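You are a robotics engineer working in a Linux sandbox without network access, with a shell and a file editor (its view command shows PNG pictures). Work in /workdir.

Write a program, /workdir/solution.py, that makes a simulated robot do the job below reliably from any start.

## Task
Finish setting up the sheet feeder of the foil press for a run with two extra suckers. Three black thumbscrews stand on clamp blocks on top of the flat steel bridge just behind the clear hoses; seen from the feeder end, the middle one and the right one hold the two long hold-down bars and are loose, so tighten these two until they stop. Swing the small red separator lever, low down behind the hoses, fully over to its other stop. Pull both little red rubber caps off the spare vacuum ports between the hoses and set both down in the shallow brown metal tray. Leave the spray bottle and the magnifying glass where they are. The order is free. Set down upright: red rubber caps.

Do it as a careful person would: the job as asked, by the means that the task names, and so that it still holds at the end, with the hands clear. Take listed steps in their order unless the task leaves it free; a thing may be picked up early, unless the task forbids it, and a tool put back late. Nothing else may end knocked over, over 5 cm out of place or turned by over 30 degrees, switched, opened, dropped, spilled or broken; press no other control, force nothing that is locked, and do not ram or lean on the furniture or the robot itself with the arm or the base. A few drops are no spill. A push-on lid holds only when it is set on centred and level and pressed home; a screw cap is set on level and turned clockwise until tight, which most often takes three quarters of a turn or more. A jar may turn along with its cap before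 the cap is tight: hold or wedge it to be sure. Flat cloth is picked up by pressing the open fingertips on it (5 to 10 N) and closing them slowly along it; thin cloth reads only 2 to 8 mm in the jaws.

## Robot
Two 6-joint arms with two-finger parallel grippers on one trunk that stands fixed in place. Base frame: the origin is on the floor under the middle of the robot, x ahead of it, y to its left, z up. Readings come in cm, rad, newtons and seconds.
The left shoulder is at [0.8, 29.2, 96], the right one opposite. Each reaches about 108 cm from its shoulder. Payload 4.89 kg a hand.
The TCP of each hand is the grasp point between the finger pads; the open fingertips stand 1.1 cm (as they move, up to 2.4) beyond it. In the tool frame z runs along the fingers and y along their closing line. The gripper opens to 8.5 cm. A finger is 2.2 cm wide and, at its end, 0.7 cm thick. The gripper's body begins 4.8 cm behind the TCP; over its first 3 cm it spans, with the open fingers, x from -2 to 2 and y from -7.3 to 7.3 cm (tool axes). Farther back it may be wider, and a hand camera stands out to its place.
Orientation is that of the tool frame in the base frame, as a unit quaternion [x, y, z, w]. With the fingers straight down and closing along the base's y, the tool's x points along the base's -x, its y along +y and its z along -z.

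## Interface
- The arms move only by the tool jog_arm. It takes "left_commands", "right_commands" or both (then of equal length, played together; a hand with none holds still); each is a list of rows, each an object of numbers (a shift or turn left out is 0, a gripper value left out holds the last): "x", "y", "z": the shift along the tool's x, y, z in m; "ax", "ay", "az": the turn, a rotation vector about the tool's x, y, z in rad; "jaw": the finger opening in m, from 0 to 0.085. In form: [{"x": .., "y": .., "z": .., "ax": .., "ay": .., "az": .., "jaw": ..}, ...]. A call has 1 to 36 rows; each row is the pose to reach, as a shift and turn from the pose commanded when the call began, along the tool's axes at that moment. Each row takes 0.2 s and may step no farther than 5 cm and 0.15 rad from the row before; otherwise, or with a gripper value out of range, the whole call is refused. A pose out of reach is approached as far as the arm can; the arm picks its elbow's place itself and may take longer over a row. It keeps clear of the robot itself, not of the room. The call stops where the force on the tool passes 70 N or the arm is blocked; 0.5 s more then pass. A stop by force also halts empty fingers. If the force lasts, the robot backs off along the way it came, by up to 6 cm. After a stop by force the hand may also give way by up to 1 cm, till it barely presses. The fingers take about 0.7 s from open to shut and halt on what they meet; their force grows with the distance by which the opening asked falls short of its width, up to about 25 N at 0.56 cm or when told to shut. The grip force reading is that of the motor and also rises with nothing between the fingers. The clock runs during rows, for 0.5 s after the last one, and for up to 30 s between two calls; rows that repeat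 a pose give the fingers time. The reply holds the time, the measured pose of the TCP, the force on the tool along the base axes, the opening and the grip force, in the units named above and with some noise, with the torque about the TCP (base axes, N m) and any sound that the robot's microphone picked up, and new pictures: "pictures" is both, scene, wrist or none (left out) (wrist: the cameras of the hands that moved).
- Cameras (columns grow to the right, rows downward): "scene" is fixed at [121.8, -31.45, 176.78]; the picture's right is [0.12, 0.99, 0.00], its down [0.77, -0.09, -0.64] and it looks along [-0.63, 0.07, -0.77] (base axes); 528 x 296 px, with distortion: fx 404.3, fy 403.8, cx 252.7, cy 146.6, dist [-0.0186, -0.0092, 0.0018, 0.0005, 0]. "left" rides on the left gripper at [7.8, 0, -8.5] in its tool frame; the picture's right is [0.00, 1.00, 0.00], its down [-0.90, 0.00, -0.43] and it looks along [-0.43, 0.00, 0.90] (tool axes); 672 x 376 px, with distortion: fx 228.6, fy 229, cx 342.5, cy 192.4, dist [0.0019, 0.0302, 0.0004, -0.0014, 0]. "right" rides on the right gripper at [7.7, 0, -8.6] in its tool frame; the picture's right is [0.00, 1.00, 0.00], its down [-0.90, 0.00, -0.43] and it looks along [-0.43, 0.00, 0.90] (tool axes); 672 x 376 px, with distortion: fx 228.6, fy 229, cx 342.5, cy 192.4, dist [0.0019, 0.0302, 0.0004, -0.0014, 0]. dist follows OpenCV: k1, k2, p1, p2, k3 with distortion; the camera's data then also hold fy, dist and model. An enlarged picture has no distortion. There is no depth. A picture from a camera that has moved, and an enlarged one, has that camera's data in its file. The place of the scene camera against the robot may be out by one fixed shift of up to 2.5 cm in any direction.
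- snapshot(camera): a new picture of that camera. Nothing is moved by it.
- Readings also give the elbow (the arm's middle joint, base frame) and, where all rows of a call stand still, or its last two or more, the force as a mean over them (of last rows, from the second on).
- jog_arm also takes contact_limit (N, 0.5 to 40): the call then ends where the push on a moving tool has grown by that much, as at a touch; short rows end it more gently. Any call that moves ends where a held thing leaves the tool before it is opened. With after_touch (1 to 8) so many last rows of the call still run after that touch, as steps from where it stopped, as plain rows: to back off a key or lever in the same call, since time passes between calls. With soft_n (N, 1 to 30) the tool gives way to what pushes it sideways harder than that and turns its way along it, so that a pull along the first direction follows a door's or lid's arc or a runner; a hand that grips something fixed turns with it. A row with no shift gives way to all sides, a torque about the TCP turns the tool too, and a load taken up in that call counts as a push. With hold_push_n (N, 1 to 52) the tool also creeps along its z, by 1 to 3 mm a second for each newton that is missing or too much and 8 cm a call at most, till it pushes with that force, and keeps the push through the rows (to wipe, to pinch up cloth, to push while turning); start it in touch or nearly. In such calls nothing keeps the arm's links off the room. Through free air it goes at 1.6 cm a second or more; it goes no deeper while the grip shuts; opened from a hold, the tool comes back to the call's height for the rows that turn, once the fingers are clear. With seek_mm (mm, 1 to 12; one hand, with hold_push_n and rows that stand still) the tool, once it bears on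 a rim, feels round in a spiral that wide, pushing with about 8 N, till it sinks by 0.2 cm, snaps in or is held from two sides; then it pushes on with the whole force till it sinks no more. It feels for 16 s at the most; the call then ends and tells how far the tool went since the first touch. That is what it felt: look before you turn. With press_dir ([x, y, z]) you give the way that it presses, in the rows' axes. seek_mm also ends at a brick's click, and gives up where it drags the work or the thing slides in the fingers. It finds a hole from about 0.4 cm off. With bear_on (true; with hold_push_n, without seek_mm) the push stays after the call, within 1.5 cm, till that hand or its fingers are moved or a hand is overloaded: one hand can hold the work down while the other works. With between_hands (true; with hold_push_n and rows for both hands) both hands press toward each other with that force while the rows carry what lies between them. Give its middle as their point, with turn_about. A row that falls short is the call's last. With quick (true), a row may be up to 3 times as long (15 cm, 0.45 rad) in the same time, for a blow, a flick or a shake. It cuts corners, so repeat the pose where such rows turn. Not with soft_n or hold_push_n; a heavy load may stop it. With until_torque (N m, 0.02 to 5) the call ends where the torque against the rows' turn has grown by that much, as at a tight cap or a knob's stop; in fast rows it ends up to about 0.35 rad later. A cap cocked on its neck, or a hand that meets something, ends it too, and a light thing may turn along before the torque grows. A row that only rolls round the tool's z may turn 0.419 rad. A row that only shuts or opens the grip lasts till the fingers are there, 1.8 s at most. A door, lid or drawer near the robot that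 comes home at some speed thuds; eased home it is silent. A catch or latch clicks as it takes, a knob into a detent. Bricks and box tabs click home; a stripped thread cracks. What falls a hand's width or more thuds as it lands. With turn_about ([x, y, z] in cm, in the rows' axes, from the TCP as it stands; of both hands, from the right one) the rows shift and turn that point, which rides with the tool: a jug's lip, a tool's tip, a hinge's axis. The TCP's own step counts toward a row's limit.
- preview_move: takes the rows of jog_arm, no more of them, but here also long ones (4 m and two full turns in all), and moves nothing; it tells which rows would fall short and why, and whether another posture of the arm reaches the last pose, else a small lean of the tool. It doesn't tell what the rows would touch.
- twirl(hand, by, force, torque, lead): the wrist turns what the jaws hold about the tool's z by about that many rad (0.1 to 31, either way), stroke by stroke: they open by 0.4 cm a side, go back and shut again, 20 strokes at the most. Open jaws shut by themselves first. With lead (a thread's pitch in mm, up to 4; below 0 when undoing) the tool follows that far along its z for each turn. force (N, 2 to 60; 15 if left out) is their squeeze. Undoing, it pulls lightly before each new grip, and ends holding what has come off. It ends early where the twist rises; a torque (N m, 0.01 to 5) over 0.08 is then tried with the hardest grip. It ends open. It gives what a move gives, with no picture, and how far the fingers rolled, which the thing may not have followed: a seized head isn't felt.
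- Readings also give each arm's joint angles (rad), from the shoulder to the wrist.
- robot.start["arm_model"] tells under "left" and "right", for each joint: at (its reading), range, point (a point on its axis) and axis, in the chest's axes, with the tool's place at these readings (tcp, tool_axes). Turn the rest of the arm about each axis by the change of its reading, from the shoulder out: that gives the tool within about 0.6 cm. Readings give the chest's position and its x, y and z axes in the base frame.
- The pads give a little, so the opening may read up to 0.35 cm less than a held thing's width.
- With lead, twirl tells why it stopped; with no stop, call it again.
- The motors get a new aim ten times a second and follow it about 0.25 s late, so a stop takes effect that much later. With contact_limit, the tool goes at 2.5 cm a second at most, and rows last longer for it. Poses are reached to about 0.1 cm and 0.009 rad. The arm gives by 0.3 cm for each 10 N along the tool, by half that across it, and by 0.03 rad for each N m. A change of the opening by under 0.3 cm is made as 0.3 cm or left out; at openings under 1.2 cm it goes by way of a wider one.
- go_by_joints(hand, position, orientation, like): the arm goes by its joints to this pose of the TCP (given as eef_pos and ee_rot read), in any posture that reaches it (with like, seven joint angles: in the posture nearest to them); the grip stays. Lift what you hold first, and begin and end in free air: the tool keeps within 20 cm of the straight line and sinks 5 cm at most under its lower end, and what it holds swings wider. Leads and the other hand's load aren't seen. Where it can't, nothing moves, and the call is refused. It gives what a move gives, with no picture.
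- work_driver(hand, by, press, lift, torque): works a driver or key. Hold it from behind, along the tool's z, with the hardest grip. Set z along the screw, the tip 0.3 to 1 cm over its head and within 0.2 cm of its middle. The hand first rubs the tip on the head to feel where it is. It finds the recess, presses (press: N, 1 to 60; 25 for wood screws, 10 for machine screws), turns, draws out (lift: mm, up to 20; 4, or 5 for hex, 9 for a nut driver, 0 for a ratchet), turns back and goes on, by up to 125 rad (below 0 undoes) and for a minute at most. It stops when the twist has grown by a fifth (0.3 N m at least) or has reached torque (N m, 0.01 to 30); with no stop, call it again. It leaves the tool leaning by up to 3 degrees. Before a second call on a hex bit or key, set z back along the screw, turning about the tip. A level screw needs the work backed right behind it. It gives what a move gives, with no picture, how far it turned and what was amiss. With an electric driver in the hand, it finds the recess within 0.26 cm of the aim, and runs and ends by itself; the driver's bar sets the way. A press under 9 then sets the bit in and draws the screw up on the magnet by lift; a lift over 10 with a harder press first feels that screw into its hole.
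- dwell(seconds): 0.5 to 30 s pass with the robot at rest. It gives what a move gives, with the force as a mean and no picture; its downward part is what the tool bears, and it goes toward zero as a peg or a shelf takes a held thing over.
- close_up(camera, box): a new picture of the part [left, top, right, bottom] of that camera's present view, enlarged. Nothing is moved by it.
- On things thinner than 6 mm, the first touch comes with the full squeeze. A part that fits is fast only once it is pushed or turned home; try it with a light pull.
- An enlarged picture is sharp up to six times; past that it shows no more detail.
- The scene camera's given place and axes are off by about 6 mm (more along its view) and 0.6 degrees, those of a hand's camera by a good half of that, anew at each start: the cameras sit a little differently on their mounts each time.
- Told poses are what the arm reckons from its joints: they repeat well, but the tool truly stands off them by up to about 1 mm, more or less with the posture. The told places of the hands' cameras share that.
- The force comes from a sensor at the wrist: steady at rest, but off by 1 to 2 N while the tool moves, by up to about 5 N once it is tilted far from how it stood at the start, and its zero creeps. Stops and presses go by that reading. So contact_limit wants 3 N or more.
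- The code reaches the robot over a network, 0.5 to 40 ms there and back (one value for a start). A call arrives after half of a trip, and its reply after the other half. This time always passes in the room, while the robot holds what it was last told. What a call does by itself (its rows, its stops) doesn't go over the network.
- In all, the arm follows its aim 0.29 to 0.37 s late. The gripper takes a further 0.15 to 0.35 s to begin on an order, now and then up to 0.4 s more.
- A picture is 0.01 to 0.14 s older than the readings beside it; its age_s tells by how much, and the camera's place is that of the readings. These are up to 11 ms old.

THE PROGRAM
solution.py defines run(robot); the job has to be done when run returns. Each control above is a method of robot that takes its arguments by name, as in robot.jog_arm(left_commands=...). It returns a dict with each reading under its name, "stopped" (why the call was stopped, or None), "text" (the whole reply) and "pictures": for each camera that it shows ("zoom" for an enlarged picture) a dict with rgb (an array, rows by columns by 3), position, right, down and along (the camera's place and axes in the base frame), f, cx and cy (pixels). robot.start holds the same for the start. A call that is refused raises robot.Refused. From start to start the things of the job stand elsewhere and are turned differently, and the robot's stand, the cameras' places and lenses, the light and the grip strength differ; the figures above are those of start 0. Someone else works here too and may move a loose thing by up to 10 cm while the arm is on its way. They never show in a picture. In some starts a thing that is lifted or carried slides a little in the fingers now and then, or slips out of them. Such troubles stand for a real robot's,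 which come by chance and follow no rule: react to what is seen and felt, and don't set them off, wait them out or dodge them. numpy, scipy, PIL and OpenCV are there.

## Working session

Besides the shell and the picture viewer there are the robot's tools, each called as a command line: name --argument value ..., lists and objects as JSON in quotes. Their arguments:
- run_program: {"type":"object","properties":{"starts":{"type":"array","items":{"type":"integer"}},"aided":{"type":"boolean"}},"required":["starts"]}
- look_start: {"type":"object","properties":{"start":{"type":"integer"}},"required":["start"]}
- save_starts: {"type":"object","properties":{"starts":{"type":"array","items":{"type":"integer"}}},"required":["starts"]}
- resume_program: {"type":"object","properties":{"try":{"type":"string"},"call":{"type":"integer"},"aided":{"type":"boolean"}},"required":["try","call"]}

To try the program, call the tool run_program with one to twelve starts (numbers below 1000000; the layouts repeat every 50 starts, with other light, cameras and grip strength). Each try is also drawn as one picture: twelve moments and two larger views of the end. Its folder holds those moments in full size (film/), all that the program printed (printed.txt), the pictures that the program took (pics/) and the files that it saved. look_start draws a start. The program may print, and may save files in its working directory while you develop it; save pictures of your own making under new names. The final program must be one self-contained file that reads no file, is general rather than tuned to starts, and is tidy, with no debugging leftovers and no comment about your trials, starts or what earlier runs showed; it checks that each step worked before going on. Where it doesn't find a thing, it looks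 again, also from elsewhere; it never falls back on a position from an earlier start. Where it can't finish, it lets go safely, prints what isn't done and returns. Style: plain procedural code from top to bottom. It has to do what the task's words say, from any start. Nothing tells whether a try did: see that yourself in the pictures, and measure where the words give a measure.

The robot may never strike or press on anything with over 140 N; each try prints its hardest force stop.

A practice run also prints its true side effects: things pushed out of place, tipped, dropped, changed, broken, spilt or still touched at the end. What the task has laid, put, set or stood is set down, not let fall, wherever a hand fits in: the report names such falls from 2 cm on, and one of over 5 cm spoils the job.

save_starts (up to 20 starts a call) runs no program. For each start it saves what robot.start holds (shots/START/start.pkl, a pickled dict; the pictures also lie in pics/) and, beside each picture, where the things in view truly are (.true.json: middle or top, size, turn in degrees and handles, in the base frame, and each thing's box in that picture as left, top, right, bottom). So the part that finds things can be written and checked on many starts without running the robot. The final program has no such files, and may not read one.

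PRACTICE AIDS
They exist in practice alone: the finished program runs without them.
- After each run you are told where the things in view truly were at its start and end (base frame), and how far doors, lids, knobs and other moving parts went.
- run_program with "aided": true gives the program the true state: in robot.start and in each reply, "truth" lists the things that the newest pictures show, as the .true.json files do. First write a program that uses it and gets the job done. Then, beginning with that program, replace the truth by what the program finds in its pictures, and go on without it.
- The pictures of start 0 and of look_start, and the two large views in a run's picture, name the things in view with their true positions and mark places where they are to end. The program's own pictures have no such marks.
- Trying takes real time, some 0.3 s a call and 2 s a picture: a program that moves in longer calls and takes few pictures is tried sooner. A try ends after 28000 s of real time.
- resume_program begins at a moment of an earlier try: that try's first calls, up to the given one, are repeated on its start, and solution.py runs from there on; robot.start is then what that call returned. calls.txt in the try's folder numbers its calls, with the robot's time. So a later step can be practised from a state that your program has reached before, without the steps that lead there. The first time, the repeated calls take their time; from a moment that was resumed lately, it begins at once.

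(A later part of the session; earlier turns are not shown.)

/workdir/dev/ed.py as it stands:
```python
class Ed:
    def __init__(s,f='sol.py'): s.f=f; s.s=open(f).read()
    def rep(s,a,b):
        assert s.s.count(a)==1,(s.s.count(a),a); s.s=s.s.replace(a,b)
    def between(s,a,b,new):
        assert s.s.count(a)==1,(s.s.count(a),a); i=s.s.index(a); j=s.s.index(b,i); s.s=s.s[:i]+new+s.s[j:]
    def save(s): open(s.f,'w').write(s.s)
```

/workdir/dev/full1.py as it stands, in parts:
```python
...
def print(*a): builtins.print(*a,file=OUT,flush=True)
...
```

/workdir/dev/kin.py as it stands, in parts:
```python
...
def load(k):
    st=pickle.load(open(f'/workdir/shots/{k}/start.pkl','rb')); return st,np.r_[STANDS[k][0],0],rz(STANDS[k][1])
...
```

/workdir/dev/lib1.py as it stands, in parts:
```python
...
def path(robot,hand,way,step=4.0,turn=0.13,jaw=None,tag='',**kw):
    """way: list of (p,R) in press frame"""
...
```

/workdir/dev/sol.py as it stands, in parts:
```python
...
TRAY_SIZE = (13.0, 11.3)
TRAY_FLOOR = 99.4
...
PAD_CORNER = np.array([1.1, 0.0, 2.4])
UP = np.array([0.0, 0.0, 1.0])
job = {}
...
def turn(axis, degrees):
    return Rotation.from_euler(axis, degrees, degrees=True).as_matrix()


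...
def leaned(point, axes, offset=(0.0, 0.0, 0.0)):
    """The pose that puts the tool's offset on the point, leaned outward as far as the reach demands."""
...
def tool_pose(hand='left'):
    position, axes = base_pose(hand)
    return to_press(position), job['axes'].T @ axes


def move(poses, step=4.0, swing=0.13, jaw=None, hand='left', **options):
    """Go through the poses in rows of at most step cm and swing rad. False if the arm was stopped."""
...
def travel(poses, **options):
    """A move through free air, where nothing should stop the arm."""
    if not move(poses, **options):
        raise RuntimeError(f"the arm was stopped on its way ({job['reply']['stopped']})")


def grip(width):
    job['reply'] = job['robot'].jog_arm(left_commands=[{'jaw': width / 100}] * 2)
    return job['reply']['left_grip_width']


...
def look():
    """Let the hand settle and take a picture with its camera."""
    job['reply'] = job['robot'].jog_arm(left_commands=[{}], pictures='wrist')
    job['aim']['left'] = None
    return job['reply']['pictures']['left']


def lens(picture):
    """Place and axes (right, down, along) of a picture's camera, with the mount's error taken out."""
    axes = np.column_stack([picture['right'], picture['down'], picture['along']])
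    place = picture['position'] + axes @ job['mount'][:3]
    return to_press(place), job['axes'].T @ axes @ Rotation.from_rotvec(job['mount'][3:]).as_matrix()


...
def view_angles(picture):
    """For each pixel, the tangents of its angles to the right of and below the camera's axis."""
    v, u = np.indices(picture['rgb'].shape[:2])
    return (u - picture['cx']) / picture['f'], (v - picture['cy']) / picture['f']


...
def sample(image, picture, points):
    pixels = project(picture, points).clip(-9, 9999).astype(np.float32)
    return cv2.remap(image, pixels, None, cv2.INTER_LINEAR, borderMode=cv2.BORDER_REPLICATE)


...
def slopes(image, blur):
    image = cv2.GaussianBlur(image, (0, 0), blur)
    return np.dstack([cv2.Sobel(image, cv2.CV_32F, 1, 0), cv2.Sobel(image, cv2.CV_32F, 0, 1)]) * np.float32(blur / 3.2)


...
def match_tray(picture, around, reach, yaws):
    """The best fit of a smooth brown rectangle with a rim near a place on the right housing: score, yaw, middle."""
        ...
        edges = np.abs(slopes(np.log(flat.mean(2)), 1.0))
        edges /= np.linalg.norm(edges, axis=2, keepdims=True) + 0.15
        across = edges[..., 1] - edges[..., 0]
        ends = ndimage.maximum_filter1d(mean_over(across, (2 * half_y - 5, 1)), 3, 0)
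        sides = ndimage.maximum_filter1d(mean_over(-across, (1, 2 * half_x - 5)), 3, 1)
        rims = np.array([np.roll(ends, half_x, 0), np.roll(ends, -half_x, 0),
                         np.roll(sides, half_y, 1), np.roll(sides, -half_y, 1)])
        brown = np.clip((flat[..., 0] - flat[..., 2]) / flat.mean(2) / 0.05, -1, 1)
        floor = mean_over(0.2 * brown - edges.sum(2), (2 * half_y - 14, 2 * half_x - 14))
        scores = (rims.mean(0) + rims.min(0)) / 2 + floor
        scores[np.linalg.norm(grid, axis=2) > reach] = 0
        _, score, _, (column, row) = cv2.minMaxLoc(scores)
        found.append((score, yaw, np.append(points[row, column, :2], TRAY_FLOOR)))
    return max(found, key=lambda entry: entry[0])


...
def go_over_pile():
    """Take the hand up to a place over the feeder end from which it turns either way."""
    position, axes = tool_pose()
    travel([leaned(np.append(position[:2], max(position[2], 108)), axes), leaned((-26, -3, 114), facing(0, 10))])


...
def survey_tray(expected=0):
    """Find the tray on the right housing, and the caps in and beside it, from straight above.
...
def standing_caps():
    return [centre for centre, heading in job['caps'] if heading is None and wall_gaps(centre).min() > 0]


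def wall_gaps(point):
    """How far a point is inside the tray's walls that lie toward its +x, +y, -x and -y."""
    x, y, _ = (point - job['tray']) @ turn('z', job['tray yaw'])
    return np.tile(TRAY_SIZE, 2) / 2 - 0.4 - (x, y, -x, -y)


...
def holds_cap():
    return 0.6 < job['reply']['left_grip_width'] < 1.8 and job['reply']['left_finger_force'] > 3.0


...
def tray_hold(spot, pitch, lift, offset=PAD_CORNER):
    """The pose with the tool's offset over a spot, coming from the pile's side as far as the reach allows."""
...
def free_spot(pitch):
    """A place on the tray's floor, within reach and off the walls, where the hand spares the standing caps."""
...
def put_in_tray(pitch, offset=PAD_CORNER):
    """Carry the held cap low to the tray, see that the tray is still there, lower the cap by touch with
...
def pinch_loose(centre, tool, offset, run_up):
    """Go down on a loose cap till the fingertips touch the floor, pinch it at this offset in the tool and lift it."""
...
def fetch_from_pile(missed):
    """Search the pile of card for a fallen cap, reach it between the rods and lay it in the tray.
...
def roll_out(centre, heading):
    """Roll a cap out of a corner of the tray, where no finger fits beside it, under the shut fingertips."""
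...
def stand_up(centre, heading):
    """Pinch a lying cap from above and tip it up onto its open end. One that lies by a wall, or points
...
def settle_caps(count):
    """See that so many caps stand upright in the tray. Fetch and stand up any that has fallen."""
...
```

View /tmp/m.png

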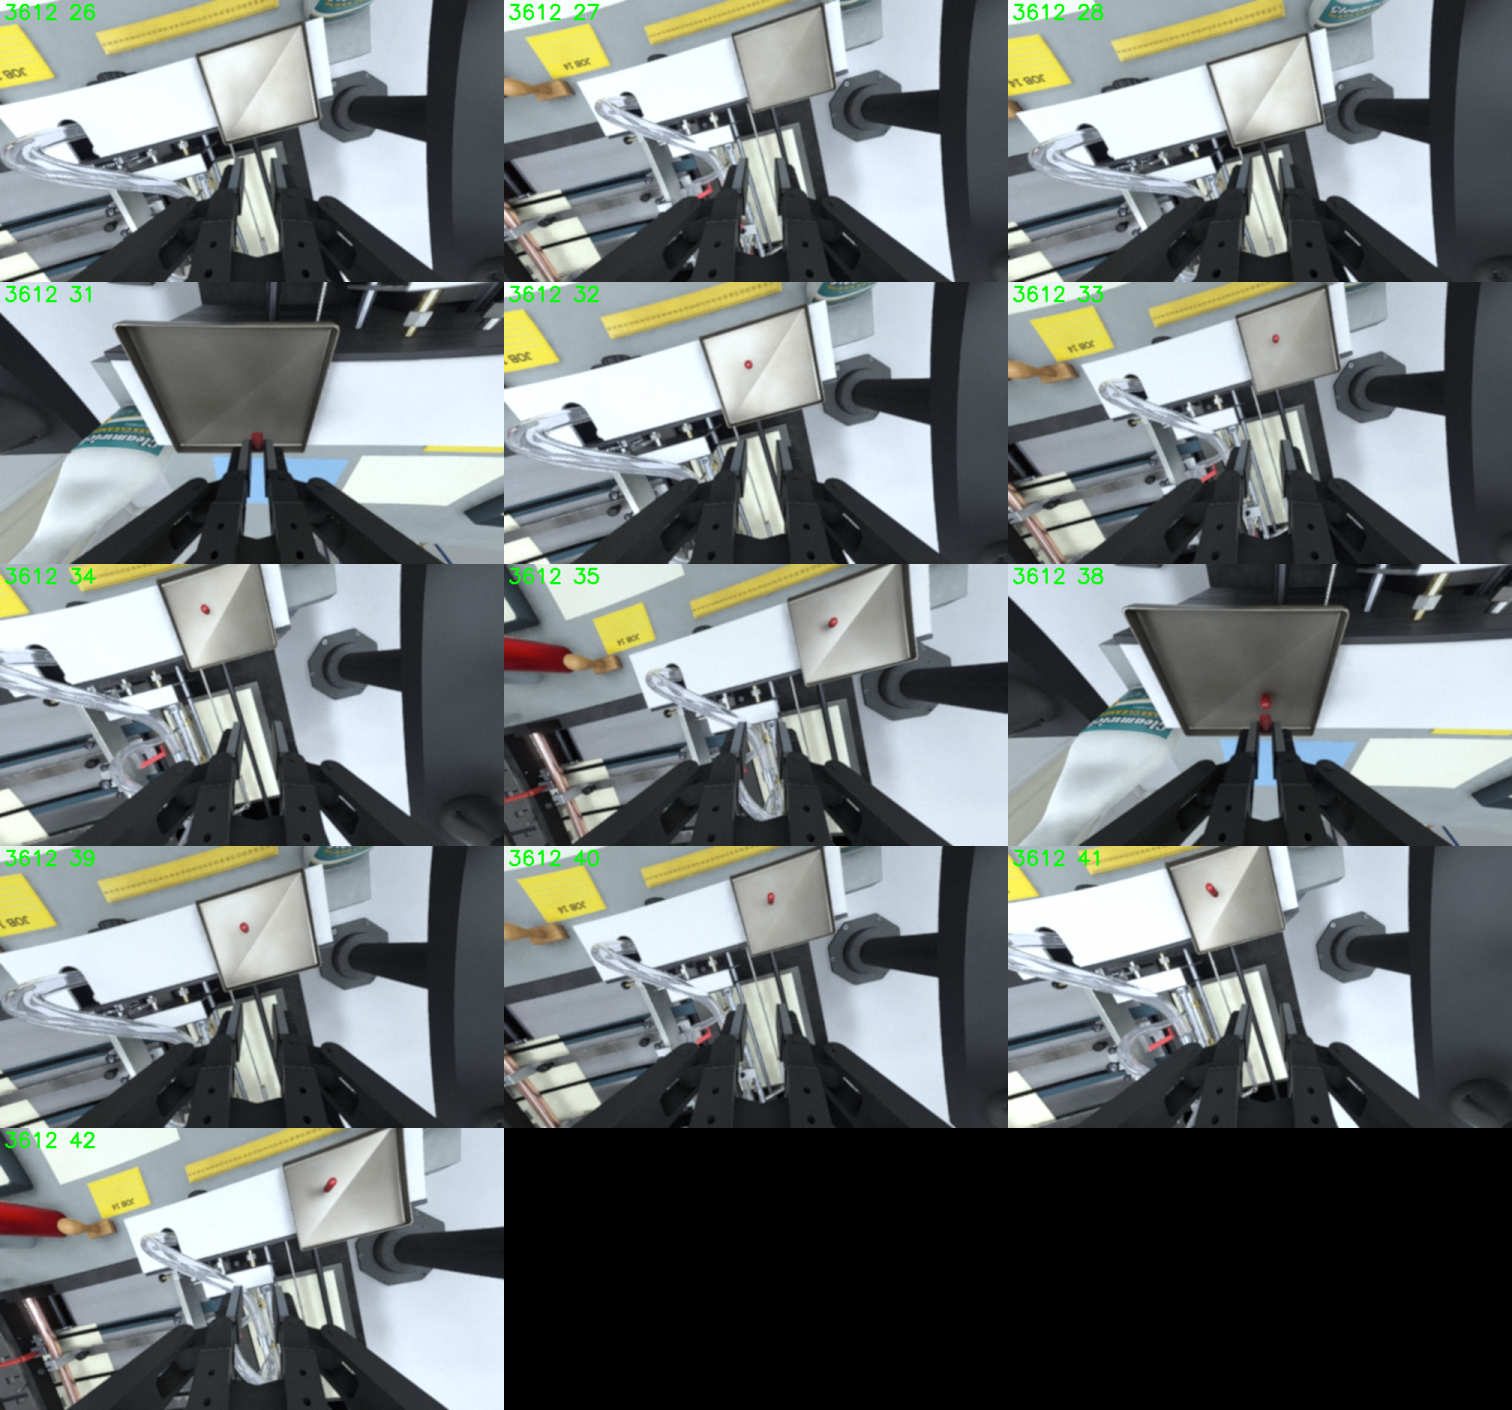

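```bash
cd /workdir/dev; cat > ds.py <<'E'
import pickle,glob,numpy as np,os
out=[]
for d in sorted(glob.glob('/workdir/runs/0[123]*')):
    f=d+'/keep.pkl'
    if not os.path.exists(f): continue
    try: K=pickle.load(open(f,'rb'))[0]
    except Exception as e: print(d,e); continue
    for i,k in enumerate(K):
        if len(k)>4 and k[4] is not None and (k[0].startswith('look/look_down/survey') or k[0].startswith('look/survey') or k[0].startswith('look/put_in_tray') or k[0].startswith('look/look_down/fetch')):
            out.append((d.split('/')[-1],i,k[0],k[1],k[2],k[3],k[4]))
import collections
print(len(out),collections.Counter((o[0][:3],o[2][:21]) for o in out))
pickle.dump(out,open('/tmp/tray.pkl','wb'))
E
python ds.py
```

```text
420 Counter({('016', 'look/look_down/survey'): 43, ('031', 'look/look_down/survey'): 41, ('026', 'look/look_down/survey'): 37, ('021', 'look/look_down/survey'): 31, ('026', 'look/put_in_tray'): 24, ('023', 'look/look_down/survey'): 23, ('024', 'look/look_down/survey'): 16, ('018', 'look/look_down/survey'): 15, ('023', 'look/put_in_tray/stan'): 15, ('031', 'look/put_in_tray'): 15, ('016', 'look/look_down/fetch_'): 14, ('021', 'look/put_in_tray/stan'): 14, ('017', 'look/look_down/survey'): 12, ('022', 'look/look_down/survey'): 12, ('016', 'look/put_in_tray'): 10, ('018', 'look/look_down/fetch_'): 10, ('024', 'look/put_in_tray/stan'): 10, ('025', 'look/look_down/survey'): 10, ('017', 'look/put_in_tray'): 8, ('019', 'look/look_down/survey'): 8, ('027', 'look/look_down/survey'): 7, ('022', 'look/put_in_tray/stan'): 5, ('015', 'look/look_down/survey'): 4, ('020', 'look/look_down/fetch_'): 4, ('025', 'look/look_down/fetch_'): 4, ('022', 'look/look_down/fetch_'): 3, ('029', 'look/look_down/survey'): 3, ('018', 'look/put_in_tray/fetc'): 2, ('018',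 'look/put_in_tray/stan'): 2, ('020', 'look/look_down/survey'): 2, ('029', 'look/put_in_tray'): 2, ('031', 'look/look_down/fetch_'): 2, ('015', 'look/look_down/fetch_'): 1, ('015', 'look/put_in_tray/fetc'): 1, ('019', 'look/look_down/fetch_'): 1, ('019', 'look/put_in_tray/fetc'): 1, ('025', 'look/put_in_tray/fetc'): 1, ('025', 'look/put_in_tray/stan'): 1, ('027', 'look/look_down/fetch_'): 1, ('027', 'look/put_in_tray/fetc'): 1, ('027', 'look/put_in_tray/stan'): 1, ('027', 'look/put_in_tray'): 1, ('031', 'look/put_in_tray/fetc'): 1, ('031', 'look/put_in_tray/stan'): 1})
```

```bash
cd /workdir/dev; cat > tv.py <<'E'
import pickle,numpy as np,cv2,sys
from scipy import ndimage
import sol
from sol import *
from multiprocessing import Pool
cv2.setNumThreads(1)
np.set_printoptions(precision=2,suppress=True,linewidth=200)
D=pickle.load(open('/tmp/tray.pkl','rb'))
def comps(picture, around, reach, yaws):
    cell = 0.2
    half_x, half_y = (int(round(side / 2 / cell)) for side in TRAY_SIZE)
    steps = np.arange(-reach - 9, reach + 9, cell)
    grid = np.dstack(np.meshgrid(steps, steps, [0.0], indexing='ij'))
    rgb = cv2.GaussianBlur(picture['rgb'].astype(np.float32), (0, 0), 0.8) + 8
    x, y = view_angles(picture)
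    past_fingers = np.float32((y < 0.0) | (abs(x) > 0.12 + 2.2 * y * y))
    def mean_over(values, box):
        return cv2.blur(values * seen, box) / np.maximum(cv2.blur(seen, box), 0.35)
    res={}
    for yaw in yaws:
        points = grid @ turn('z', yaw).T + (*around[:2], TRAY_FLOOR + 0.8)
        flat, seen = sample(rgb, picture, points), sample(past_fingers, picture, points)
        edges = np.abs(slopes(np.log(flat.mean(2)), 1.0))
        edges /= np.linalg.norm(edges, axis=2, keepdims=True) + 0.15
        across = edges[..., 1] - edges[..., 0]
        ends = ndimage.maximum_filter1d(mean_over(across, (2 * half_y - 5, 1)), 3, 0)
        sides = ndimage.maximum_filter1d(mean_over(-across, (1, 2 * half_x - 5)), 3, 1)
        rims = np.array([np.roll(ends, half_x, 0), np.roll(ends, -half_x, 0),
                         np.roll(sides, half_y, 1), np.roll(sides, -half_y, 1)])
        brown = np.clip((flat[..., 0] - flat[..., 2]) / flat.mean(2) / 0.05, -1, 1)
        box=(2 * half_y - 14, 2 * half_x - 14)
        b=mean_over(brown,box); e1=mean_over(edges.sum(2),box); e2=mean_over((edges**2).sum(2),box)
        rm,rn=rims.mean(0),rims.min(0)
        ok=np.linalg.norm(grid, axis=2) <= reach
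        near=np.linalg.norm(points[...,:2]-(-30.6,-21.5),axis=2)
        V={'old':(rm+rn)/2+0.2*b-e1,'sq':(rm+rn)/2+0.2*b-e2,'sq2':(rm+rn)/2+0.2*b-2*e2,'mean':rm+0.2*b-e2,'b1':(rm+rn)/2+0.1*b-1.5*e2}
        for n,s in V.items():
            true=(near<1.3)&(abs(yaw)<=4)
            false=ok&((near>2.5)|(abs(yaw)>12))
            for tag,m in (('T',true),('F',false)):
                if m.any():
                    i=np.unravel_index(np.argmax(np.where(m,s,-9)),s.shape)
                    if s[i]>res.get((n,tag),(-9,))[0]: res[n,tag]=(s[i],yaw,points[i][:2],rims[(slice(None),)+i],b[i],e1[i],e2[i])
    return res
def one(j):
    d=D[j]; job.update(origin=d[4],axes=d[5],mount=d[6])
    return j,lens(d[3])[0],comps(d[3],(-26,-22),15.0,range(-88,92,4))
if __name__=='__main__':
    seen={}; J=[]
    for j,d in enumerate(D):
        if 'survey' not in d[2]: continue
        job.update(origin=d[4],axes=d[5],mount=d[6]); key=(d[0].split('_')[1],tuple(np.round(lens(d[3])[0][:2]/3)))
        seen[key]=seen.get(key,0)+1
        if seen[key]<=2: J.append(j)
    print(len(J))
    R=Pool(2).map(one,J); pickle.dump(R,open('/tmp/tv.pkl','wb'))
E
time python tv.py; cat > tv2.py <<'E'
import pickle,numpy as np
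np.set_printoptions(precision=2,suppress=True,linewidth=200)
D=pickle.load(open('/tmp/tray.pkl','rb')); R=pickle.load(open('/tmp/tv.pkl','rb'))
for n in ('old','sq','sq2','mean','b1'):
    for nm,f in (('v1',lambda p:p[1]<-19.5),('other',lambda p:p[1]>=-19.5)):
        T=np.array([r[n,'T'][0] for j,p,r in R if f(p)]); F=np.array([r[n,'F'][0] for j,p,r in R if f(p)])
        print(n,nm,len(T),'T',np.percentile(T,[0,5,50]),'F',np.percentile(F,[50,95,100]),'margin',np.percentile(T-F,[0,5,50]))
for j,p,r in sorted(R,key=lambda r:r[2]['sq','T'][0])[:22]:
    t=r['sq','T']; f=r['sq','F']; print(D[j][0],D[j][1],p.round(0),'T %.2f'%t[0],t[3],np.array(t[4:]),'F %.2f'%f[0],f[1],f[2])
E
python tv2.py
```

```text
85
old v1 42 T [0.46 0.59 0.67] F [0.32 0.35 0.37] margin [0.32 0.32 0.35]
old other 43 T [-0.35 -0.19  0.58] F [0.25 0.36 0.37] margin [-0.46 -0.42  0.28]
sq v1 42 T [0.64 0.79 0.86] F [0.51 0.54 0.55] margin [0.31 0.32 0.35]
sq other 43 T [-0.17 -0.08  0.74] F [0.39 0.55 0.56] margin [-0.43 -0.26  0.27]
sq2 v1 42 T [0.61 0.74 0.81] F [0.42 0.45 0.48] margin [0.33 0.36 0.39]
sq2 other 43 T [-0.26 -0.16  0.71] F [0.34 0.47 0.48] margin [-0.43 -0.33  0.32]
mean v1 42 T [0.67 0.81 0.88] F [0.58 0.6  0.61] margin [0.27 0.28 0.3 ]
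mean other 43 T [-0.14 -0.01  0.78] F [0.53 0.62 0.63] margin [-0.48 -0.35  0.24]
b1 v1 42 T [0.61 0.69 0.73] F [0.37 0.39 0.41] margin [0.33 0.34 0.37]
b1 other 43 T [-0.17 -0.09  0.65] F [0.28 0.41 0.42] margin [-0.34 -0.23  0.3 ]
016_start1259 27 [-26. -15. 128.] T -0.17 [ 0.    0.07 -0.03  0.03] [-0.79  0.04  0.01] F 0.26 -44 [-26.26  -7.01]
016_start1100 26 [-30. -19. 122.] T -0.10 [ 0.   -0.16 -0.03 -0.  ] [0.43 0.18 0.08] F 0.23 -84 [-23.7  -13.31]
016_start1259 26 [-30. -19. 122.] T -0.09 [0.3  0.03 0.02 0.61] [-0.24  0.43  0.17] F 0.07 -80 [-27.02  -8.17]
016_start1100 29 [-30. -15. 128.] T -0.03 [ 0.03 -0.02 -0.04  0.38] [0.02 0.21 0.05] F 0.25 12 [-24.89  -7.04]
016_start1259 29 [-23. -18. 130.] T -0.02 [0.   0.02 0.   0.  ] [-0.11  0.    0.  ] F 0.16 44 [-20.31 -12.06]
016_start1100 27 [-26. -15. 128.] T 0.22 [ 0.    0.25 -0.01  0.01] [1. 0. 0.] F 0.31 -48 [-35.05 -16.43]
016_start1100 28 [-34. -13. 126.] T 0.41 [0.23 0.64 0.65 0.07] [1.   0.15 0.03] F 0.46 -88 [-29.65 -20.53]
031_start3612 35 [-22. -18. 124.] T 0.52 [0.81 0.49 0.67 0.63] [0.13 0.31 0.08] F 0.20 -88 [-29.8  -22.13]
031_start3612 42 [-22. -18. 124.] T 0.53 [0.82 0.5  0.62 0.73] [0.15 0.32 0.09] F 0.21 -88 [-29.6  -22.13]
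031_start3520 44 [-34. -15. 125.] T 0.54 [0.53 0.75 0.34 0.69] [0.71 0.26 0.06] F 0.27 -84 [-30.48 -21.47]
031_start3520 54 [-34. -15. 125.] T 0.55 [0.54 0.75 0.36 0.67] [0.72 0.26 0.06] F 0.28 -84 [-30.48 -21.47]
031_start3612 34 [-34. -15. 125.] T 0.57 [0.54 0.67 0.5  0.66] [0.45 0.28 0.07] F 0.24 -84 [-30.7  -21.29]
031_start3612 41 [-34. -15. 125.] T 0.58 [0.53 0.67 0.53 0.67] [0.46 0.29 0.07] F 0.24 88 [-26.59 -33.19]
025_start1100 2 [-34. -15. 125.] T 0.60 [0.53 0.68 0.31 0.74] [1.   0.22 0.04] F 0.36 -84 [-30.48 -21.47]
031_start3520 46 [-22. -18. 124.] T 0.61 [0.74 0.58 0.54 0.6 ] [0.41 0.25 0.05] F 0.21 -84 [-29.46 -21.56]
031_start3520 56 [-22. -18. 124.] T 0.61 [0.74 0.61 0.54 0.6 ] [0.42 0.24 0.05] F 0.21 -88 [-29.8  -22.13]
031_start3612 28 [-30. -21. 123.] T 0.64 [0.64 0.64 0.65 0.76] [0.1  0.21 0.03] F 0.32 88 [-30.64 -23.04]
016_start1259 28 [-34. -13. 126.] T 0.64 [0.45 0.71 0.79 0.37] [1.   0.19 0.03] F 0.45 84 [-30.75 -21.3 ]
031_start3612 33 [-27. -17. 127.] T 0.65 [0.71 0.55 0.71 0.62] [0.42 0.17 0.03] F 0.31 88 [-30.6  -21.84]
031_start3612 27 [-27. -17. 127.] T 0.65 [0.71 0.54 0.7  0.61] [0.39 0.14 0.02] F 0.31 88 [-30.59 -21.64]
025_start1100 15 [-34. -15. 125.] T 0.66 [0.51 0.7  0.41 0.74] [1.   0.22 0.04] F 0.39 -84 [-30.48 -21.47]
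031_start3612 26 [-30. -21. 122.] T 0.67 [0.65 0.64 0.69 0.76] [0.16 0.2  0.03] F 0.35 88 [-30.63 -22.64]
real	0m58.571s
user	1m50.618s
sys	0m0.860s
```

```bash
cd /workdir/dev; cat > tv3.py <<'E'
import pickle,numpy as np
np.set_printoptions(precision=2,suppress=True,linewidth=200)
D=pickle.load(open('/tmp/tray.pkl','rb')); R=pickle.load(open('/tmp/tv.pkl','rb'))
n='b1'
for j,p,r in sorted(R,key=lambda r:r[2][n,'T'][0])[:20]:
    t=r[n,'T']; f=r[n,'F']; print(D[j][0],D[j][1],p.round(0),'T %.2f'%t[0],'F %.2f'%f[0],f[1],f[2])
far=[(round(float(r[n,'F'][0]),2),D[j][0],r[n,'F'][1],r[n,'F'][2]) for j,p,r in R if np.linalg.norm(r[n,'F'][2]-(-30.6,-21.5))>2.5]
print(sorted(far,key=lambda a:-a[0])[:8])
E
python tv3.py
python - <<'E'
import sys; sys.path.insert(0,'/workdir/dev')
from ed import Ed
import shutil; shutil.copy('/workdir/dev/sol.py','/workdir/dev/sol_v5.py')
e=Ed('/workdir/dev/sol.py')
e.rep("floor = mean_over(0.2 * brown - edges.sum(2), (2 * half_y - 14, 2 * half_x - 14))","floor = mean_over(0.1 * brown - 1.5 * (edges ** 2).sum(2), (2 * half_y - 14, 2 * half_x - 14))")
e.save()
E
cat > tv4.py <<'E'
import pickle,numpy as np,cv2
from sol import *
np.set_printoptions(precision=2,suppress=True,linewidth=200)
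D=pickle.load(open('/tmp/tray.pkl','rb'))
T=[];F=[]
for d in D:
    if 'put_in' not in d[2]: continue
    job.update(origin=d[4],axes=d[5],mount=d[6])
    c=np.array([-30.5,-21.5,99.4])
    t=match_tray(d[3],c,1.0,[0])[0]; f=max(match_tray(d[3],c+s,1.0,[0])[0] for s in ((3,0,0),(-3,0,0),(6,0,0),(-6,0,0),(0,3,0),(0,-3,0),(10,0,0),(-10,0,0),(4,4,0),(-4,4,0)))
    T.append((round(float(t),2),round(float(f),2),d[0],d[1]))
print(sorted(T)[:14]); print(sorted(T,key=lambda a:-a[1])[:8]); print(np.percentile([t[0] for t in T],[0,5,50]),np.percentile([t[1] for t in T],[50,95,100]))
E
python tv4.py
```

```text
016_start1100 26 [-30. -19. 122.] T -0.17 F 0.17 -84 [-23.7  -13.31]
016_start1259 26 [-30. -19. 122.] T -0.15 F 0.08 -80 [-27.02  -8.17]
016_start1259 27 [-26. -15. 128.] T -0.09 F 0.17 -44 [-26.26  -7.01]
016_start1100 29 [-30. -15. 128.] T -0.05 F 0.17 12 [-24.89  -7.04]
016_start1259 29 [-23. -18. 130.] T -0.01 F 0.13 44 [-20.31 -12.06]
016_start1100 27 [-26. -15. 128.] T 0.12 F 0.21 -48 [-35.05 -16.43]
016_start1100 28 [-34. -13. 126.] T 0.30 F 0.35 -88 [-29.85 -20.53]
031_start3520 44 [-34. -15. 125.] T 0.44 F 0.17 -84 [-30.48 -21.47]
031_start3520 54 [-34. -15. 125.] T 0.45 F 0.17 -84 [-30.48 -21.47]
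031_start3612 35 [-22. -18. 124.] T 0.47 F 0.13 -88 [-29.6  -22.13]
031_start3612 42 [-22. -18. 124.] T 0.47 F 0.13 -88 [-29.6  -22.13]
025_start1100 2 [-34. -15. 125.] T 0.48 F 0.23 -84 [-30.48 -21.47]
031_start3612 34 [-34. -15. 125.] T 0.49 F 0.15 -84 [-30.7  -21.29]
031_start3612 41 [-34. -15. 125.] T 0.50 F 0.13 88 [-26.41 -33.79]
016_start1259 28 [-34. -13. 126.] T 0.53 F 0.33 84 [-30.75 -21.3 ]
025_start1100 15 [-34. -15. 125.] T 0.54 F 0.26 -84 [-30.48 -21.47]
031_start3520 46 [-22. -18. 124.] T 0.54 F 0.13 -84 [-29.46 -21.56]
031_start3520 56 [-22. -18. 124.] T 0.55 F 0.13 -84 [-29.46 -21.56]
027_start1206 3 [-22. -18. 125.] T 0.59 F 0.19 -16 [-29.3  -21.89]
031_start3612 33 [-27. -17. 127.] T 0.59 F 0.24 84 [-30.18 -21.56]
[(0.21, '016_start1100', -48, array([-35.05, -16.43])), (0.17, '016_start1100', -84, array([-23.7 , -13.31])), (0.17, '016_start1100', 12, array([-24.89,  -7.04])), (0.17, '016_start1259', -44, array([-26.26,  -7.01])), (0.13, '016_start1259', 44, array([-20.31, -12.06])), (0.13, '031_start3612', 88, array([-26.41, -33.79])), (0.08, '016_start1259', -80, array([-27.02,  -8.17]))]
[(0.0, 0.19, '021_start1422', 46), (0.0, 0.19, '021_start1422', 54), (0.0, 0.2, '021_start1422', 50), (0.0, 0.2, '021_start1422', 61), (0.0, 0.21, '021_start1422', 65), (0.35, 0.07, '026_start2058', 34), (0.37, 0.06, '031_start2488', 36), (0.37, 0.07, '026_start2488', 36), (0.38, 0.03, '026_start2154', 34), (0.4, 0.05, '026_start2302', 36), (0.41, 0.0, '031_start3520', 60), (0.41, 0.0, '031_start3520', 64), (0.42, 0.09, '026_start2583', 36), (0.43, 0.01, '015_start657', 8)]
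[(0.0, 0.21, '021_start1422', 65), (0.69, 0.2, '016_start1367', 30), (0.0, 0.2, '021_start1422', 50), (0.0, 0.2, '021_start1422', 61), (0.65, 0.19, '015_start657', 9), (0.67, 0.19, '016_start1367', 36), (0.0, 0.19, '021_start1422', 46), (0.0, 0.19, '021_start1422', 54)]
[0.   0.37 0.59] [0.05 0.19 0.21]
```

```bash
cd /workdir/dev; python - <<'E'
from ed import Ed
e=Ed()
e.rep("""    found, job['caps'] = False, []
""","""    found = False
""")
e.rep("if score < 0.52:","if score < 0.42:")
e.rep("""            found, job['tray'], job['tray yaw'] = True, middle, yaw
""","""            found, job['tray'], job['tray yaw'], job['caps'] = True, middle, yaw, []
""")
e.between("def put_in_tray(","def pinch_loose(",'''def put_in_tray(pitch, offset=PAD_CORNER):
    """Carry the held cap low to the tray, see that the tray is still there, lower the cap by touch with
    the hand at this pitch, and let go. Where the touch comes above the floor, try another spot."""
    if holds_cap():
        move([tray_hold(free_spot(pitch), 15, 3.0)], step=2.5)
    if holds_cap() and match_tray(look(), job['tray'], 1.0, [job['tray yaw']])[0] < 0.28:
        survey_tray()
        go_over_pile()
        move([tray_hold(free_spot(pitch), 15, 6.0)], step=2.5)
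    for tries_left in (2, 1, 0):
        spot = free_spot(pitch)
        if holds_cap():
            move([tray_hold(spot, pitch, lift, offset) for lift in (3.0, 1.7)], step=1.5)
        if holds_cap():
            move([tray_hold(spot, pitch, -0.8, offset)], step=0.1, contact_limit=3)
        job['caps'].append((spot, None))
        position, tool = tool_pose()
        if not tries_left or not holds_cap() or (position + tool @ offset)[2] < TRAY_FLOOR + 1.1:
            break
        move([leaned(position + 2.0 * UP, tool)], step=1.0)
    grip(2.2)
    travel([leaned(position + 3.0 * UP, tool)], step=1.0)


''')
e.between("def settle_caps(","# ---------------------------------------------------------------- the job",'''def settle_caps(count):
    """Whether so many caps are seen to stand upright in the tray. Fetch and stand up any that has fallen."""
    missed = []
    for tries_left in range(9, -1, -1):
        if not survey_tray(count):
            return False
        if len(standing_caps()) >= count or not tries_left:
            return len(standing_caps()) >= count
        strays = [cap for cap in job['caps'] if cap[1] is not None or wall_gaps(cap[0]).min() <= 0]
        if strays:
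            nearest, next_nearest = np.sort(wall_gaps(strays[0][0]))[:2]
            if nearest > 0 and next_nearest < 1.8:
                roll_out(*strays[0])
            else:
                stand_up(*strays[0])
        elif not fetch_from_pile(missed):
            return False


''')
e.rep("""                settle_caps(pulled)
        if len(standing_caps()) == 2:
            del left_over['tray']
""","""                if settle_caps(pulled) and pulled == 2:
                    del left_over['tray']
""")
e.save()
E
cat sol.py hook.py > ../solution.py; python -c "import sol"; awk 'length>120' sol.py; cd ../runs; for d in 026_start2000 026_start2058 031_start3612 031_start3520; do grep "put_in_tray.*stopped" $d/log.txt | cut -c1-150; done
```

```text
put_in_tray          t183.7 [-28.74 -22.06 102.11] F [-1.4  0.2  0.8] T [ 0.   -0.15  0.19] w 1.04 21.5 stopped in row 16 (left hand): the force on th
put_in_tray          t225.7 [-31.18 -19.04 102.21] F [-1.   0.7  1.1] T [-0.04 -0.11  0.16] w 1.08 21.6 stopped in row 15 (left hand): the force on th
put_in_tray          t169.4 [-28.86 -21.82 102.07] F [ 0.6 -0.9  1.5] T [ 0.11  0.03 -0.05] w 1.03 24.8 stopped in row 17 (left hand): the force on th
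put_in_tray          t226.7 [-31.69 -18.99 102.17] F [ 0.4 -1.2  1. ] T [ 0.12  0.04 -0.04] w 1.03 24.6 stopped in row 16 (left hand): the force on th
put_in_tray          t176.2 [-28.86 -21.76 102.2 ] F [1.2 3.4 3.3] T [-0.15  0.15 -0.07] w 1.05 40.6 stopped in row 16 (left hand): the force on the t
put_in_tray          t226.2 [-28.87 -21.81 103.58] F [1.1 4.  3.7] T [-0.18  0.14 -0.07] w 1.09 41.3 stopped in row 4 (left hand): the force on the to
put_in_tray          t171.0 [-28.92 -21.82 102.22] F [-1.3  0.8  0.5] T [-0.12 -0.18  0.21] w 1.01 26.4 stopped in row 15 (left hand): the force on th
put_in_tray/fetch_from_pile/settle t315.5 [-31.39 -20.04 102.25] F [-0.2  0.4  1.1] T [-0.06 -0.06  0.08] w 1.07 26.9 stopped in row 15 (left hand): t
put_in_tray/stand_up/settle_caps t359.3 [-31.42 -17.61 101.36] F [-1.7  0.1  0.7] T [-0.07 -0.13  0.38] w 1.05 26.5 stopped in row 17 (left hand): the
```

run_program --starts '[3612,4008,4059,4110,4163,4219,4270,4300,4351,4404,4456,4512]'

```text
start 3612: the program ran to its end; ended at 231 s after 133 calls; force stops 0; side effects: none; picture: runs/032_start3612/film.png
truly, at the start (base frame, cm): near left bar thumbscrew middle [89.6, 6.0, 96.8], turned to 60.0 degrees (shut 0.0, open 120.0); red separator lever middle [81.0, -5.5, 92.6], turned to 0.0 degrees (shut 0.0, open 40.0); near right bar thumbscrew middle [89.6, -4.5, 96.9], turned to 60.0 degrees (shut 0.0, open 120.0); right red port cap middle [74.0, 0.2, 98.2], turned -91.0 degrees; shallow parts tray top [59.0, -26.0, 99.4], turned -90.0 degrees; left red port cap middle [74.0, 7.4, 98.2], turned -91.0 degrees; spray bottle middle [43.6, -36.1, 101.5], turned 176.0 degrees; magnifying glass middle [42.3, -71.1, 88.9], turned 90.0 degrees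; spray bottle trigger middle [47.3, -36.4, 110.5], turned to -0.0 degrees (shut 0.0, open 20.0); shallow parts tray middle [59.0, -26.0, 99.7], turned -90.0 degrees; main vacuum hose middle [78.9, -19.5, 101.3]; right sucker hose middle [75.6, -7.9, 101.6]; left sucker hose middle [75.7, 12.6, 101.2]; middle sucker hose middle [75.7, 2.7, 102.2]; ruler middle [68.0, -40.0, 88.1], turned -1.0 degrees; air blast knob middle [80.0, -32.9, 94.2], turned to 0.0 degrees (shut -120.0, open 120.0)
truly, at the end (base frame, cm): near left bar thumbscrew middle [89.6, 6.0, 96.8], turned to 0.0 degrees (shut 0.0, open 120.0); red separator lever middle [81.9, -5.5, 92.2], turned to 40.0 degrees (shut 0.0, open 40.0); near right bar thumbscrew middle [89.6, -4.5, 96.9], turned to 0.0 degrees (shut 0.0, open 120.0); right red port cap middle [60.6, -27.4, 100.2], turned 179.0 degrees; shallow parts tray top [59.0, -26.0, 99.4], turned -90.0 degrees; left red port cap middle [58.1, -24.4, 100.2], turned 161.0 degrees; spray bottle middle [43.6, -36.1, 101.5], turned 176.0 degrees; magnifying glass middle [42.3, -71.1, 88.9], turned 90.0 degrees; spray bottle trigger middle [47.3, -36.4, 110.5], turned to -0.0 degrees (shut 0.0, open 20.0); shallow parts tray middle [59.0, -26.0, 99.7], turned -90.0 degrees; main vacuum hose middle [78.9, -19.5, 101.3]; right sucker hose middle [75.6, -7.9, 101.6]; middle sucker hose middle [75.7, 2.7, 102.2]; air blast knob middle [80.0, -32.9, 94.2], turned to 0.0 degrees (shut -120.0, open 120.0); sheet gap knob middle [89.0, -21.2, 97.3], turned to 0.0 degrees (shut 0.0, open 180.0); left sucker hose middle [75.7, 12.6, 101.2]
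truly, parts that move: near left bar thumbscrew turns from 0 (shut) to 120 (open) degrees: 60 at the start, -0 to 60 on the way, 0 at the end; red separator lever turns from 0 (shut) to 40 (open) degrees: 0 at the start, 0 to 40 on the way, 40 at the end; near right bar thumbscrew turns from 0 (shut) to 120 (open) degrees: 60 at the start, -0 to 60.1 on the way, 0 at the end; spray bottle trigger turns from 0 (shut) to 20 (open) degrees: -0 at the start, -0 to -0 on the way, -0 at the end; air blast knob turns from -120 (shut) to 120 (open) degrees: 0 at the start, 0 to 0 on the way, 0 at the end; sucker carriage slides from 0 (shut) to 50 (open) mm: -0 at the start, -0 to -0 on the way, -0 at the end; sucker bar slides from 0 (shut) to 8 (open) mm: -0.2 at the start, -0.2 to -0.2 on the way, -0.2 at the end; middle strap thumbscrew turns from 0 (shut) to 120 (open) degrees: 0 at the start, 0 to 0 on the way, 0 at the end
All done.

start 4008: the program ran to its end; ended at 223 s after 133 calls; force stops 0; side effects: none; picture: runs/032_start4008/film.png
truly, at the start (base frame, cm): near left bar thumbscrew middle [89.6, 6.0, 96.8], turned to 60.0 degrees (shut 0.0, open 120.0); red separator lever middle [81.0, -5.5, 92.6], turned to 0.0 degrees (shut 0.0, open 40.0); near right bar thumbscrew middle [89.6, -4.5, 96.9], turned to 60.0 degrees (shut 0.0, open 120.0); right red port cap middle [74.0, 0.2, 98.2], turned -91.0 degrees; shallow parts tray top [59.0, -26.0, 99.4], turned -90.0 degrees; left red port cap middle [74.0, 7.4, 98.2], turned -91.0 degrees; spray bottle middle [44.8, -36.1, 101.5], turned 126.0 degrees; magnifying glass middle [44.0, -57.0, 88.9], turned -85.0 degrees; spray bottle trigger middle [47.0, -39.1, 110.5], turned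 to -0.0 degrees (shut 0.0, open 20.0); shallow parts tray middle [59.0, -26.0, 99.7], turned -90.0 degrees; left sucker hose middle [75.7, 12.6, 101.2]; main vacuum hose middle [78.9, -19.5, 101.3]; middle sucker hose middle [75.7, 2.7, 102.2]; right sucker hose middle [75.6, -7.9, 101.6]; grey sensor cable middle [81.5, 19.8, 99.1]; ruler middle [68.0, -40.0, 88.1], turned -1.0 degrees
truly, at the end (base frame, cm): near left bar thumbscrew middle [89.6, 6.0, 96.8], turned to -0.0 degrees (shut 0.0, open 120.0); red separator lever middle [81.9, -5.5, 92.2], turned to 40.0 degrees (shut 0.0, open 40.0); near right bar thumbscrew middle [89.6, -4.5, 96.9], turned to -0.0 degrees (shut 0.0, open 120.0); right red port cap middle [60.5, -27.2, 100.2], turned 180.0 degrees; shallow parts tray top [59.0, -26.0, 99.4], turned -90.0 degrees; left red port cap middle [58.0, -24.1, 100.3], turned 173.0 degrees; spray bottle middle [44.8, -36.1, 101.5], turned 126.0 degrees; magnifying glass middle [44.0, -57.0, 88.9], turned -85.0 degrees; shallow parts tray middle [59.0, -26.0, 99.7], turned -90.0 degrees; spray bottle trigger middle [47.0, -39.1, 110.5], turned to -0.0 degrees (shut 0.0, open 20.0); main vacuum hose middle [78.9, -19.5, 101.3]; right sucker hose middle [75.6, -7.9, 101.6]; middle sucker hose middle [75.7, 2.7, 102.2]; air blast knob middle [80.0, -32.9, 94.2], turned to 0.0 degrees (shut -120.0, open 120.0); sheet gap knob middle [89.0, -21.2, 97.3], turned to 0.0 degrees (shut 0.0, open 180.0); left sucker hose middle [75.7, 12.6, 101.2]
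truly, parts that move: near left bar thumbscrew turns from 0 (shut) to 120 (open) degrees: 60 at the start, -0 to 60 on the way, -0 at the end; red separator lever turns from 0 (shut) to 40 (open) degrees: 0 at the start, 0 to 40 on the way, 40 at the end; near right bar thumbscrew turns from 0 (shut) to 120 (open) degrees: 60 at the start, -0 to 60.4 on the way, -0 at the end; spray bottle trigger turns from 0 (shut) to 20 (open) degrees: -0 at the start, -0 to -0 on the way, -0 at the end; blue suction knob turns from -120 (shut) to 120 (open) degrees: 0 at the start, 0 to 0 on the way, 0 at the end; sucker carriage slides from 0 (shut) to 50 (open) mm: -0 at the start, -0 to -0 on the way, -0 at the end; sucker bar slides from 0 (shut) to 8 (open) mm: -0.2 at the start, -0.2 to -0.2 on the way, -0.2 at the end; middle strap thumbscrew turns from 0 (shut) to 120 (open) degrees: 0 at the start, 0 to 0 on the way, 0 at the end
All done.

start 4059: the program ran to its end; ended at 231 s after 133 calls; force stops 0; side effects: none; picture: runs/032_start4059/film.png
truly, at the start (base frame, cm): near left bar thumbscrew middle [89.6, 6.0, 96.8], turned to 60.0 degrees (shut 0.0, open 120.0); red separator lever middle [81.0, -5.5, 92.6], turned to 0.0 degrees (shut 0.0, open 40.0); near right bar thumbscrew middle [89.6, -4.5, 96.9], turned to 60.0 degrees (shut 0.0, open 120.0); right red port cap middle [74.0, 0.3, 98.2], turned -91.0 degrees; shallow parts tray top [59.0, -26.0, 99.4], turned -90.0 degrees; left red port cap middle [74.0, 7.4, 98.2], turned -91.0 degrees; spray bottle middle [42.3, -49.3, 101.5], turned 168.0 degrees; magnifying glass middle [43.9, -64.2, 88.9], turned -87.0 degrees; shallow parts tray middle [59.0, -26.0, 99.7],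 turned -90.0 degrees; spray bottle trigger middle [45.9, -50.0, 110.5], turned to -0.0 degrees (shut 0.0, open 20.0); main vacuum hose middle [78.9, -19.4, 101.3]; right sucker hose middle [75.6, -7.9, 101.6]; left sucker hose middle [75.7, 12.6, 101.2]; middle sucker hose middle [75.7, 2.7, 102.2]; air blast knob middle [80.0, -32.8, 94.2], turned to 0.0 degrees (shut -120.0, open 120.0); ruler middle [68.0, -40.0, 88.1], turned -1.0 degrees
truly, at the end (base frame, cm): near left bar thumbscrew middle [89.6, 6.0, 96.8], turned to -0.0 degrees (shut 0.0, open 120.0); red separator lever middle [81.9, -5.5, 92.2], turned to 40.0 degrees (shut 0.0, open 40.0); near right bar thumbscrew middle [89.6, -4.5, 96.9], turned to 0.0 degrees (shut 0.0, open 120.0); right red port cap middle [60.6, -27.3, 100.2], turned -179.0 degrees; shallow parts tray top [59.0, -26.0, 99.4], turned -90.0 degrees; left red port cap middle [58.1, -24.4, 100.2], turned 160.0 degrees; spray bottle middle [42.3, -49.3, 101.5], turned 168.0 degrees; magnifying glass middle [43.9, -64.2, 88.9], turned -87.0 degrees; shallow parts tray middle [59.0, -26.0, 99.7], turned -90.0 degrees; main vacuum hose middle [78.9, -19.4, 101.3]; right sucker hose middle [75.6, -7.9, 101.6]; spray bottle trigger middle [45.9, -50.0, 110.5], turned to -0.0 degrees (shut 0.0, open 20.0); middle sucker hose middle [75.7, 2.7, 102.2]; air blast knob middle [80.0, -32.8, 94.2], turned to 0.0 degrees (shut -120.0, open 120.0); sheet gap knob middle [89.0, -21.2, 97.3], turned to 0.0 degrees (shut 0.0, open 180.0); left sucker hose middle [75.7, 12.6, 101.2]
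truly, parts that move: near left bar thumbscrew turns from 0 (shut) to 120 (open) degrees: 60 at the start, -0 to 60 on the way, -0 at the end; red separator lever turns from 0 (shut) to 40 (open) degrees: 0 at the start, 0 to 40 on the way, 40 at the end; near right bar thumbscrew turns from 0 (shut) to 120 (open) degrees: 60 at the start, -0 to 60.1 on the way, 0 at the end; spray bottle trigger turns from 0 (shut) to 20 (open) degrees: -0 at the start, -0 to -0 on the way, -0 at the end; air blast knob turns from -120 (shut) to 120 (open) degrees: 0 at the start, 0 to 0 on the way, 0 at the end; sucker carriage slides from 0 (shut) to 50 (open) mm: -0 at the start, -0 to -0 on the way, -0 at the end; sucker bar slides from 0 (shut) to 8 (open) mm: -0.2 at the start, -0.2 to -0.2 on the way, -0.2 at the end; middle strap thumbscrew turns from 0 (shut) to 120 (open) degrees: 0 at the start, 0 to 0 on the way, 0 at the end
All done.

start 4110: the program ran to its end; ended at 221 s after 133 calls; force stops 0; side effects: none; picture: runs/032_start4110/film.png
truly, at the start (base frame, cm): near left bar thumbscrew middle [89.6, 6.0, 96.8], turned to 60.0 degrees (shut 0.0, open 120.0); red separator lever middle [81.0, -5.5, 92.6], turned to 0.0 degrees (shut 0.0, open 40.0); near right bar thumbscrew middle [89.6, -4.5, 96.9], turned to 60.0 degrees (shut 0.0, open 120.0); right red port cap middle [74.0, 0.2, 98.2], turned -91.0 degrees; shallow parts tray top [59.0, -26.0, 99.4], turned -90.0 degrees; left red port cap middle [74.0, 7.4, 98.2], turned -91.0 degrees; spray bottle middle [42.4, -33.8, 101.5], turned -126.0 degrees; magnifying glass middle [44.0, -57.0, 88.9], turned -85.0 degrees; spray bottle trigger middle [44.6, -30.9, 110.5],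 turned to -0.0 degrees (shut 0.0, open 20.0); shallow parts tray middle [59.0, -26.0, 99.7], turned -90.0 degrees; main vacuum hose middle [78.9, -19.5, 101.3]; right sucker hose middle [75.6, -7.9, 101.6]; ruler middle [68.0, -40.0, 88.1], turned -1.0 degrees; air blast knob middle [80.0, -32.9, 94.2], turned to 0.0 degrees (shut -120.0, open 120.0)
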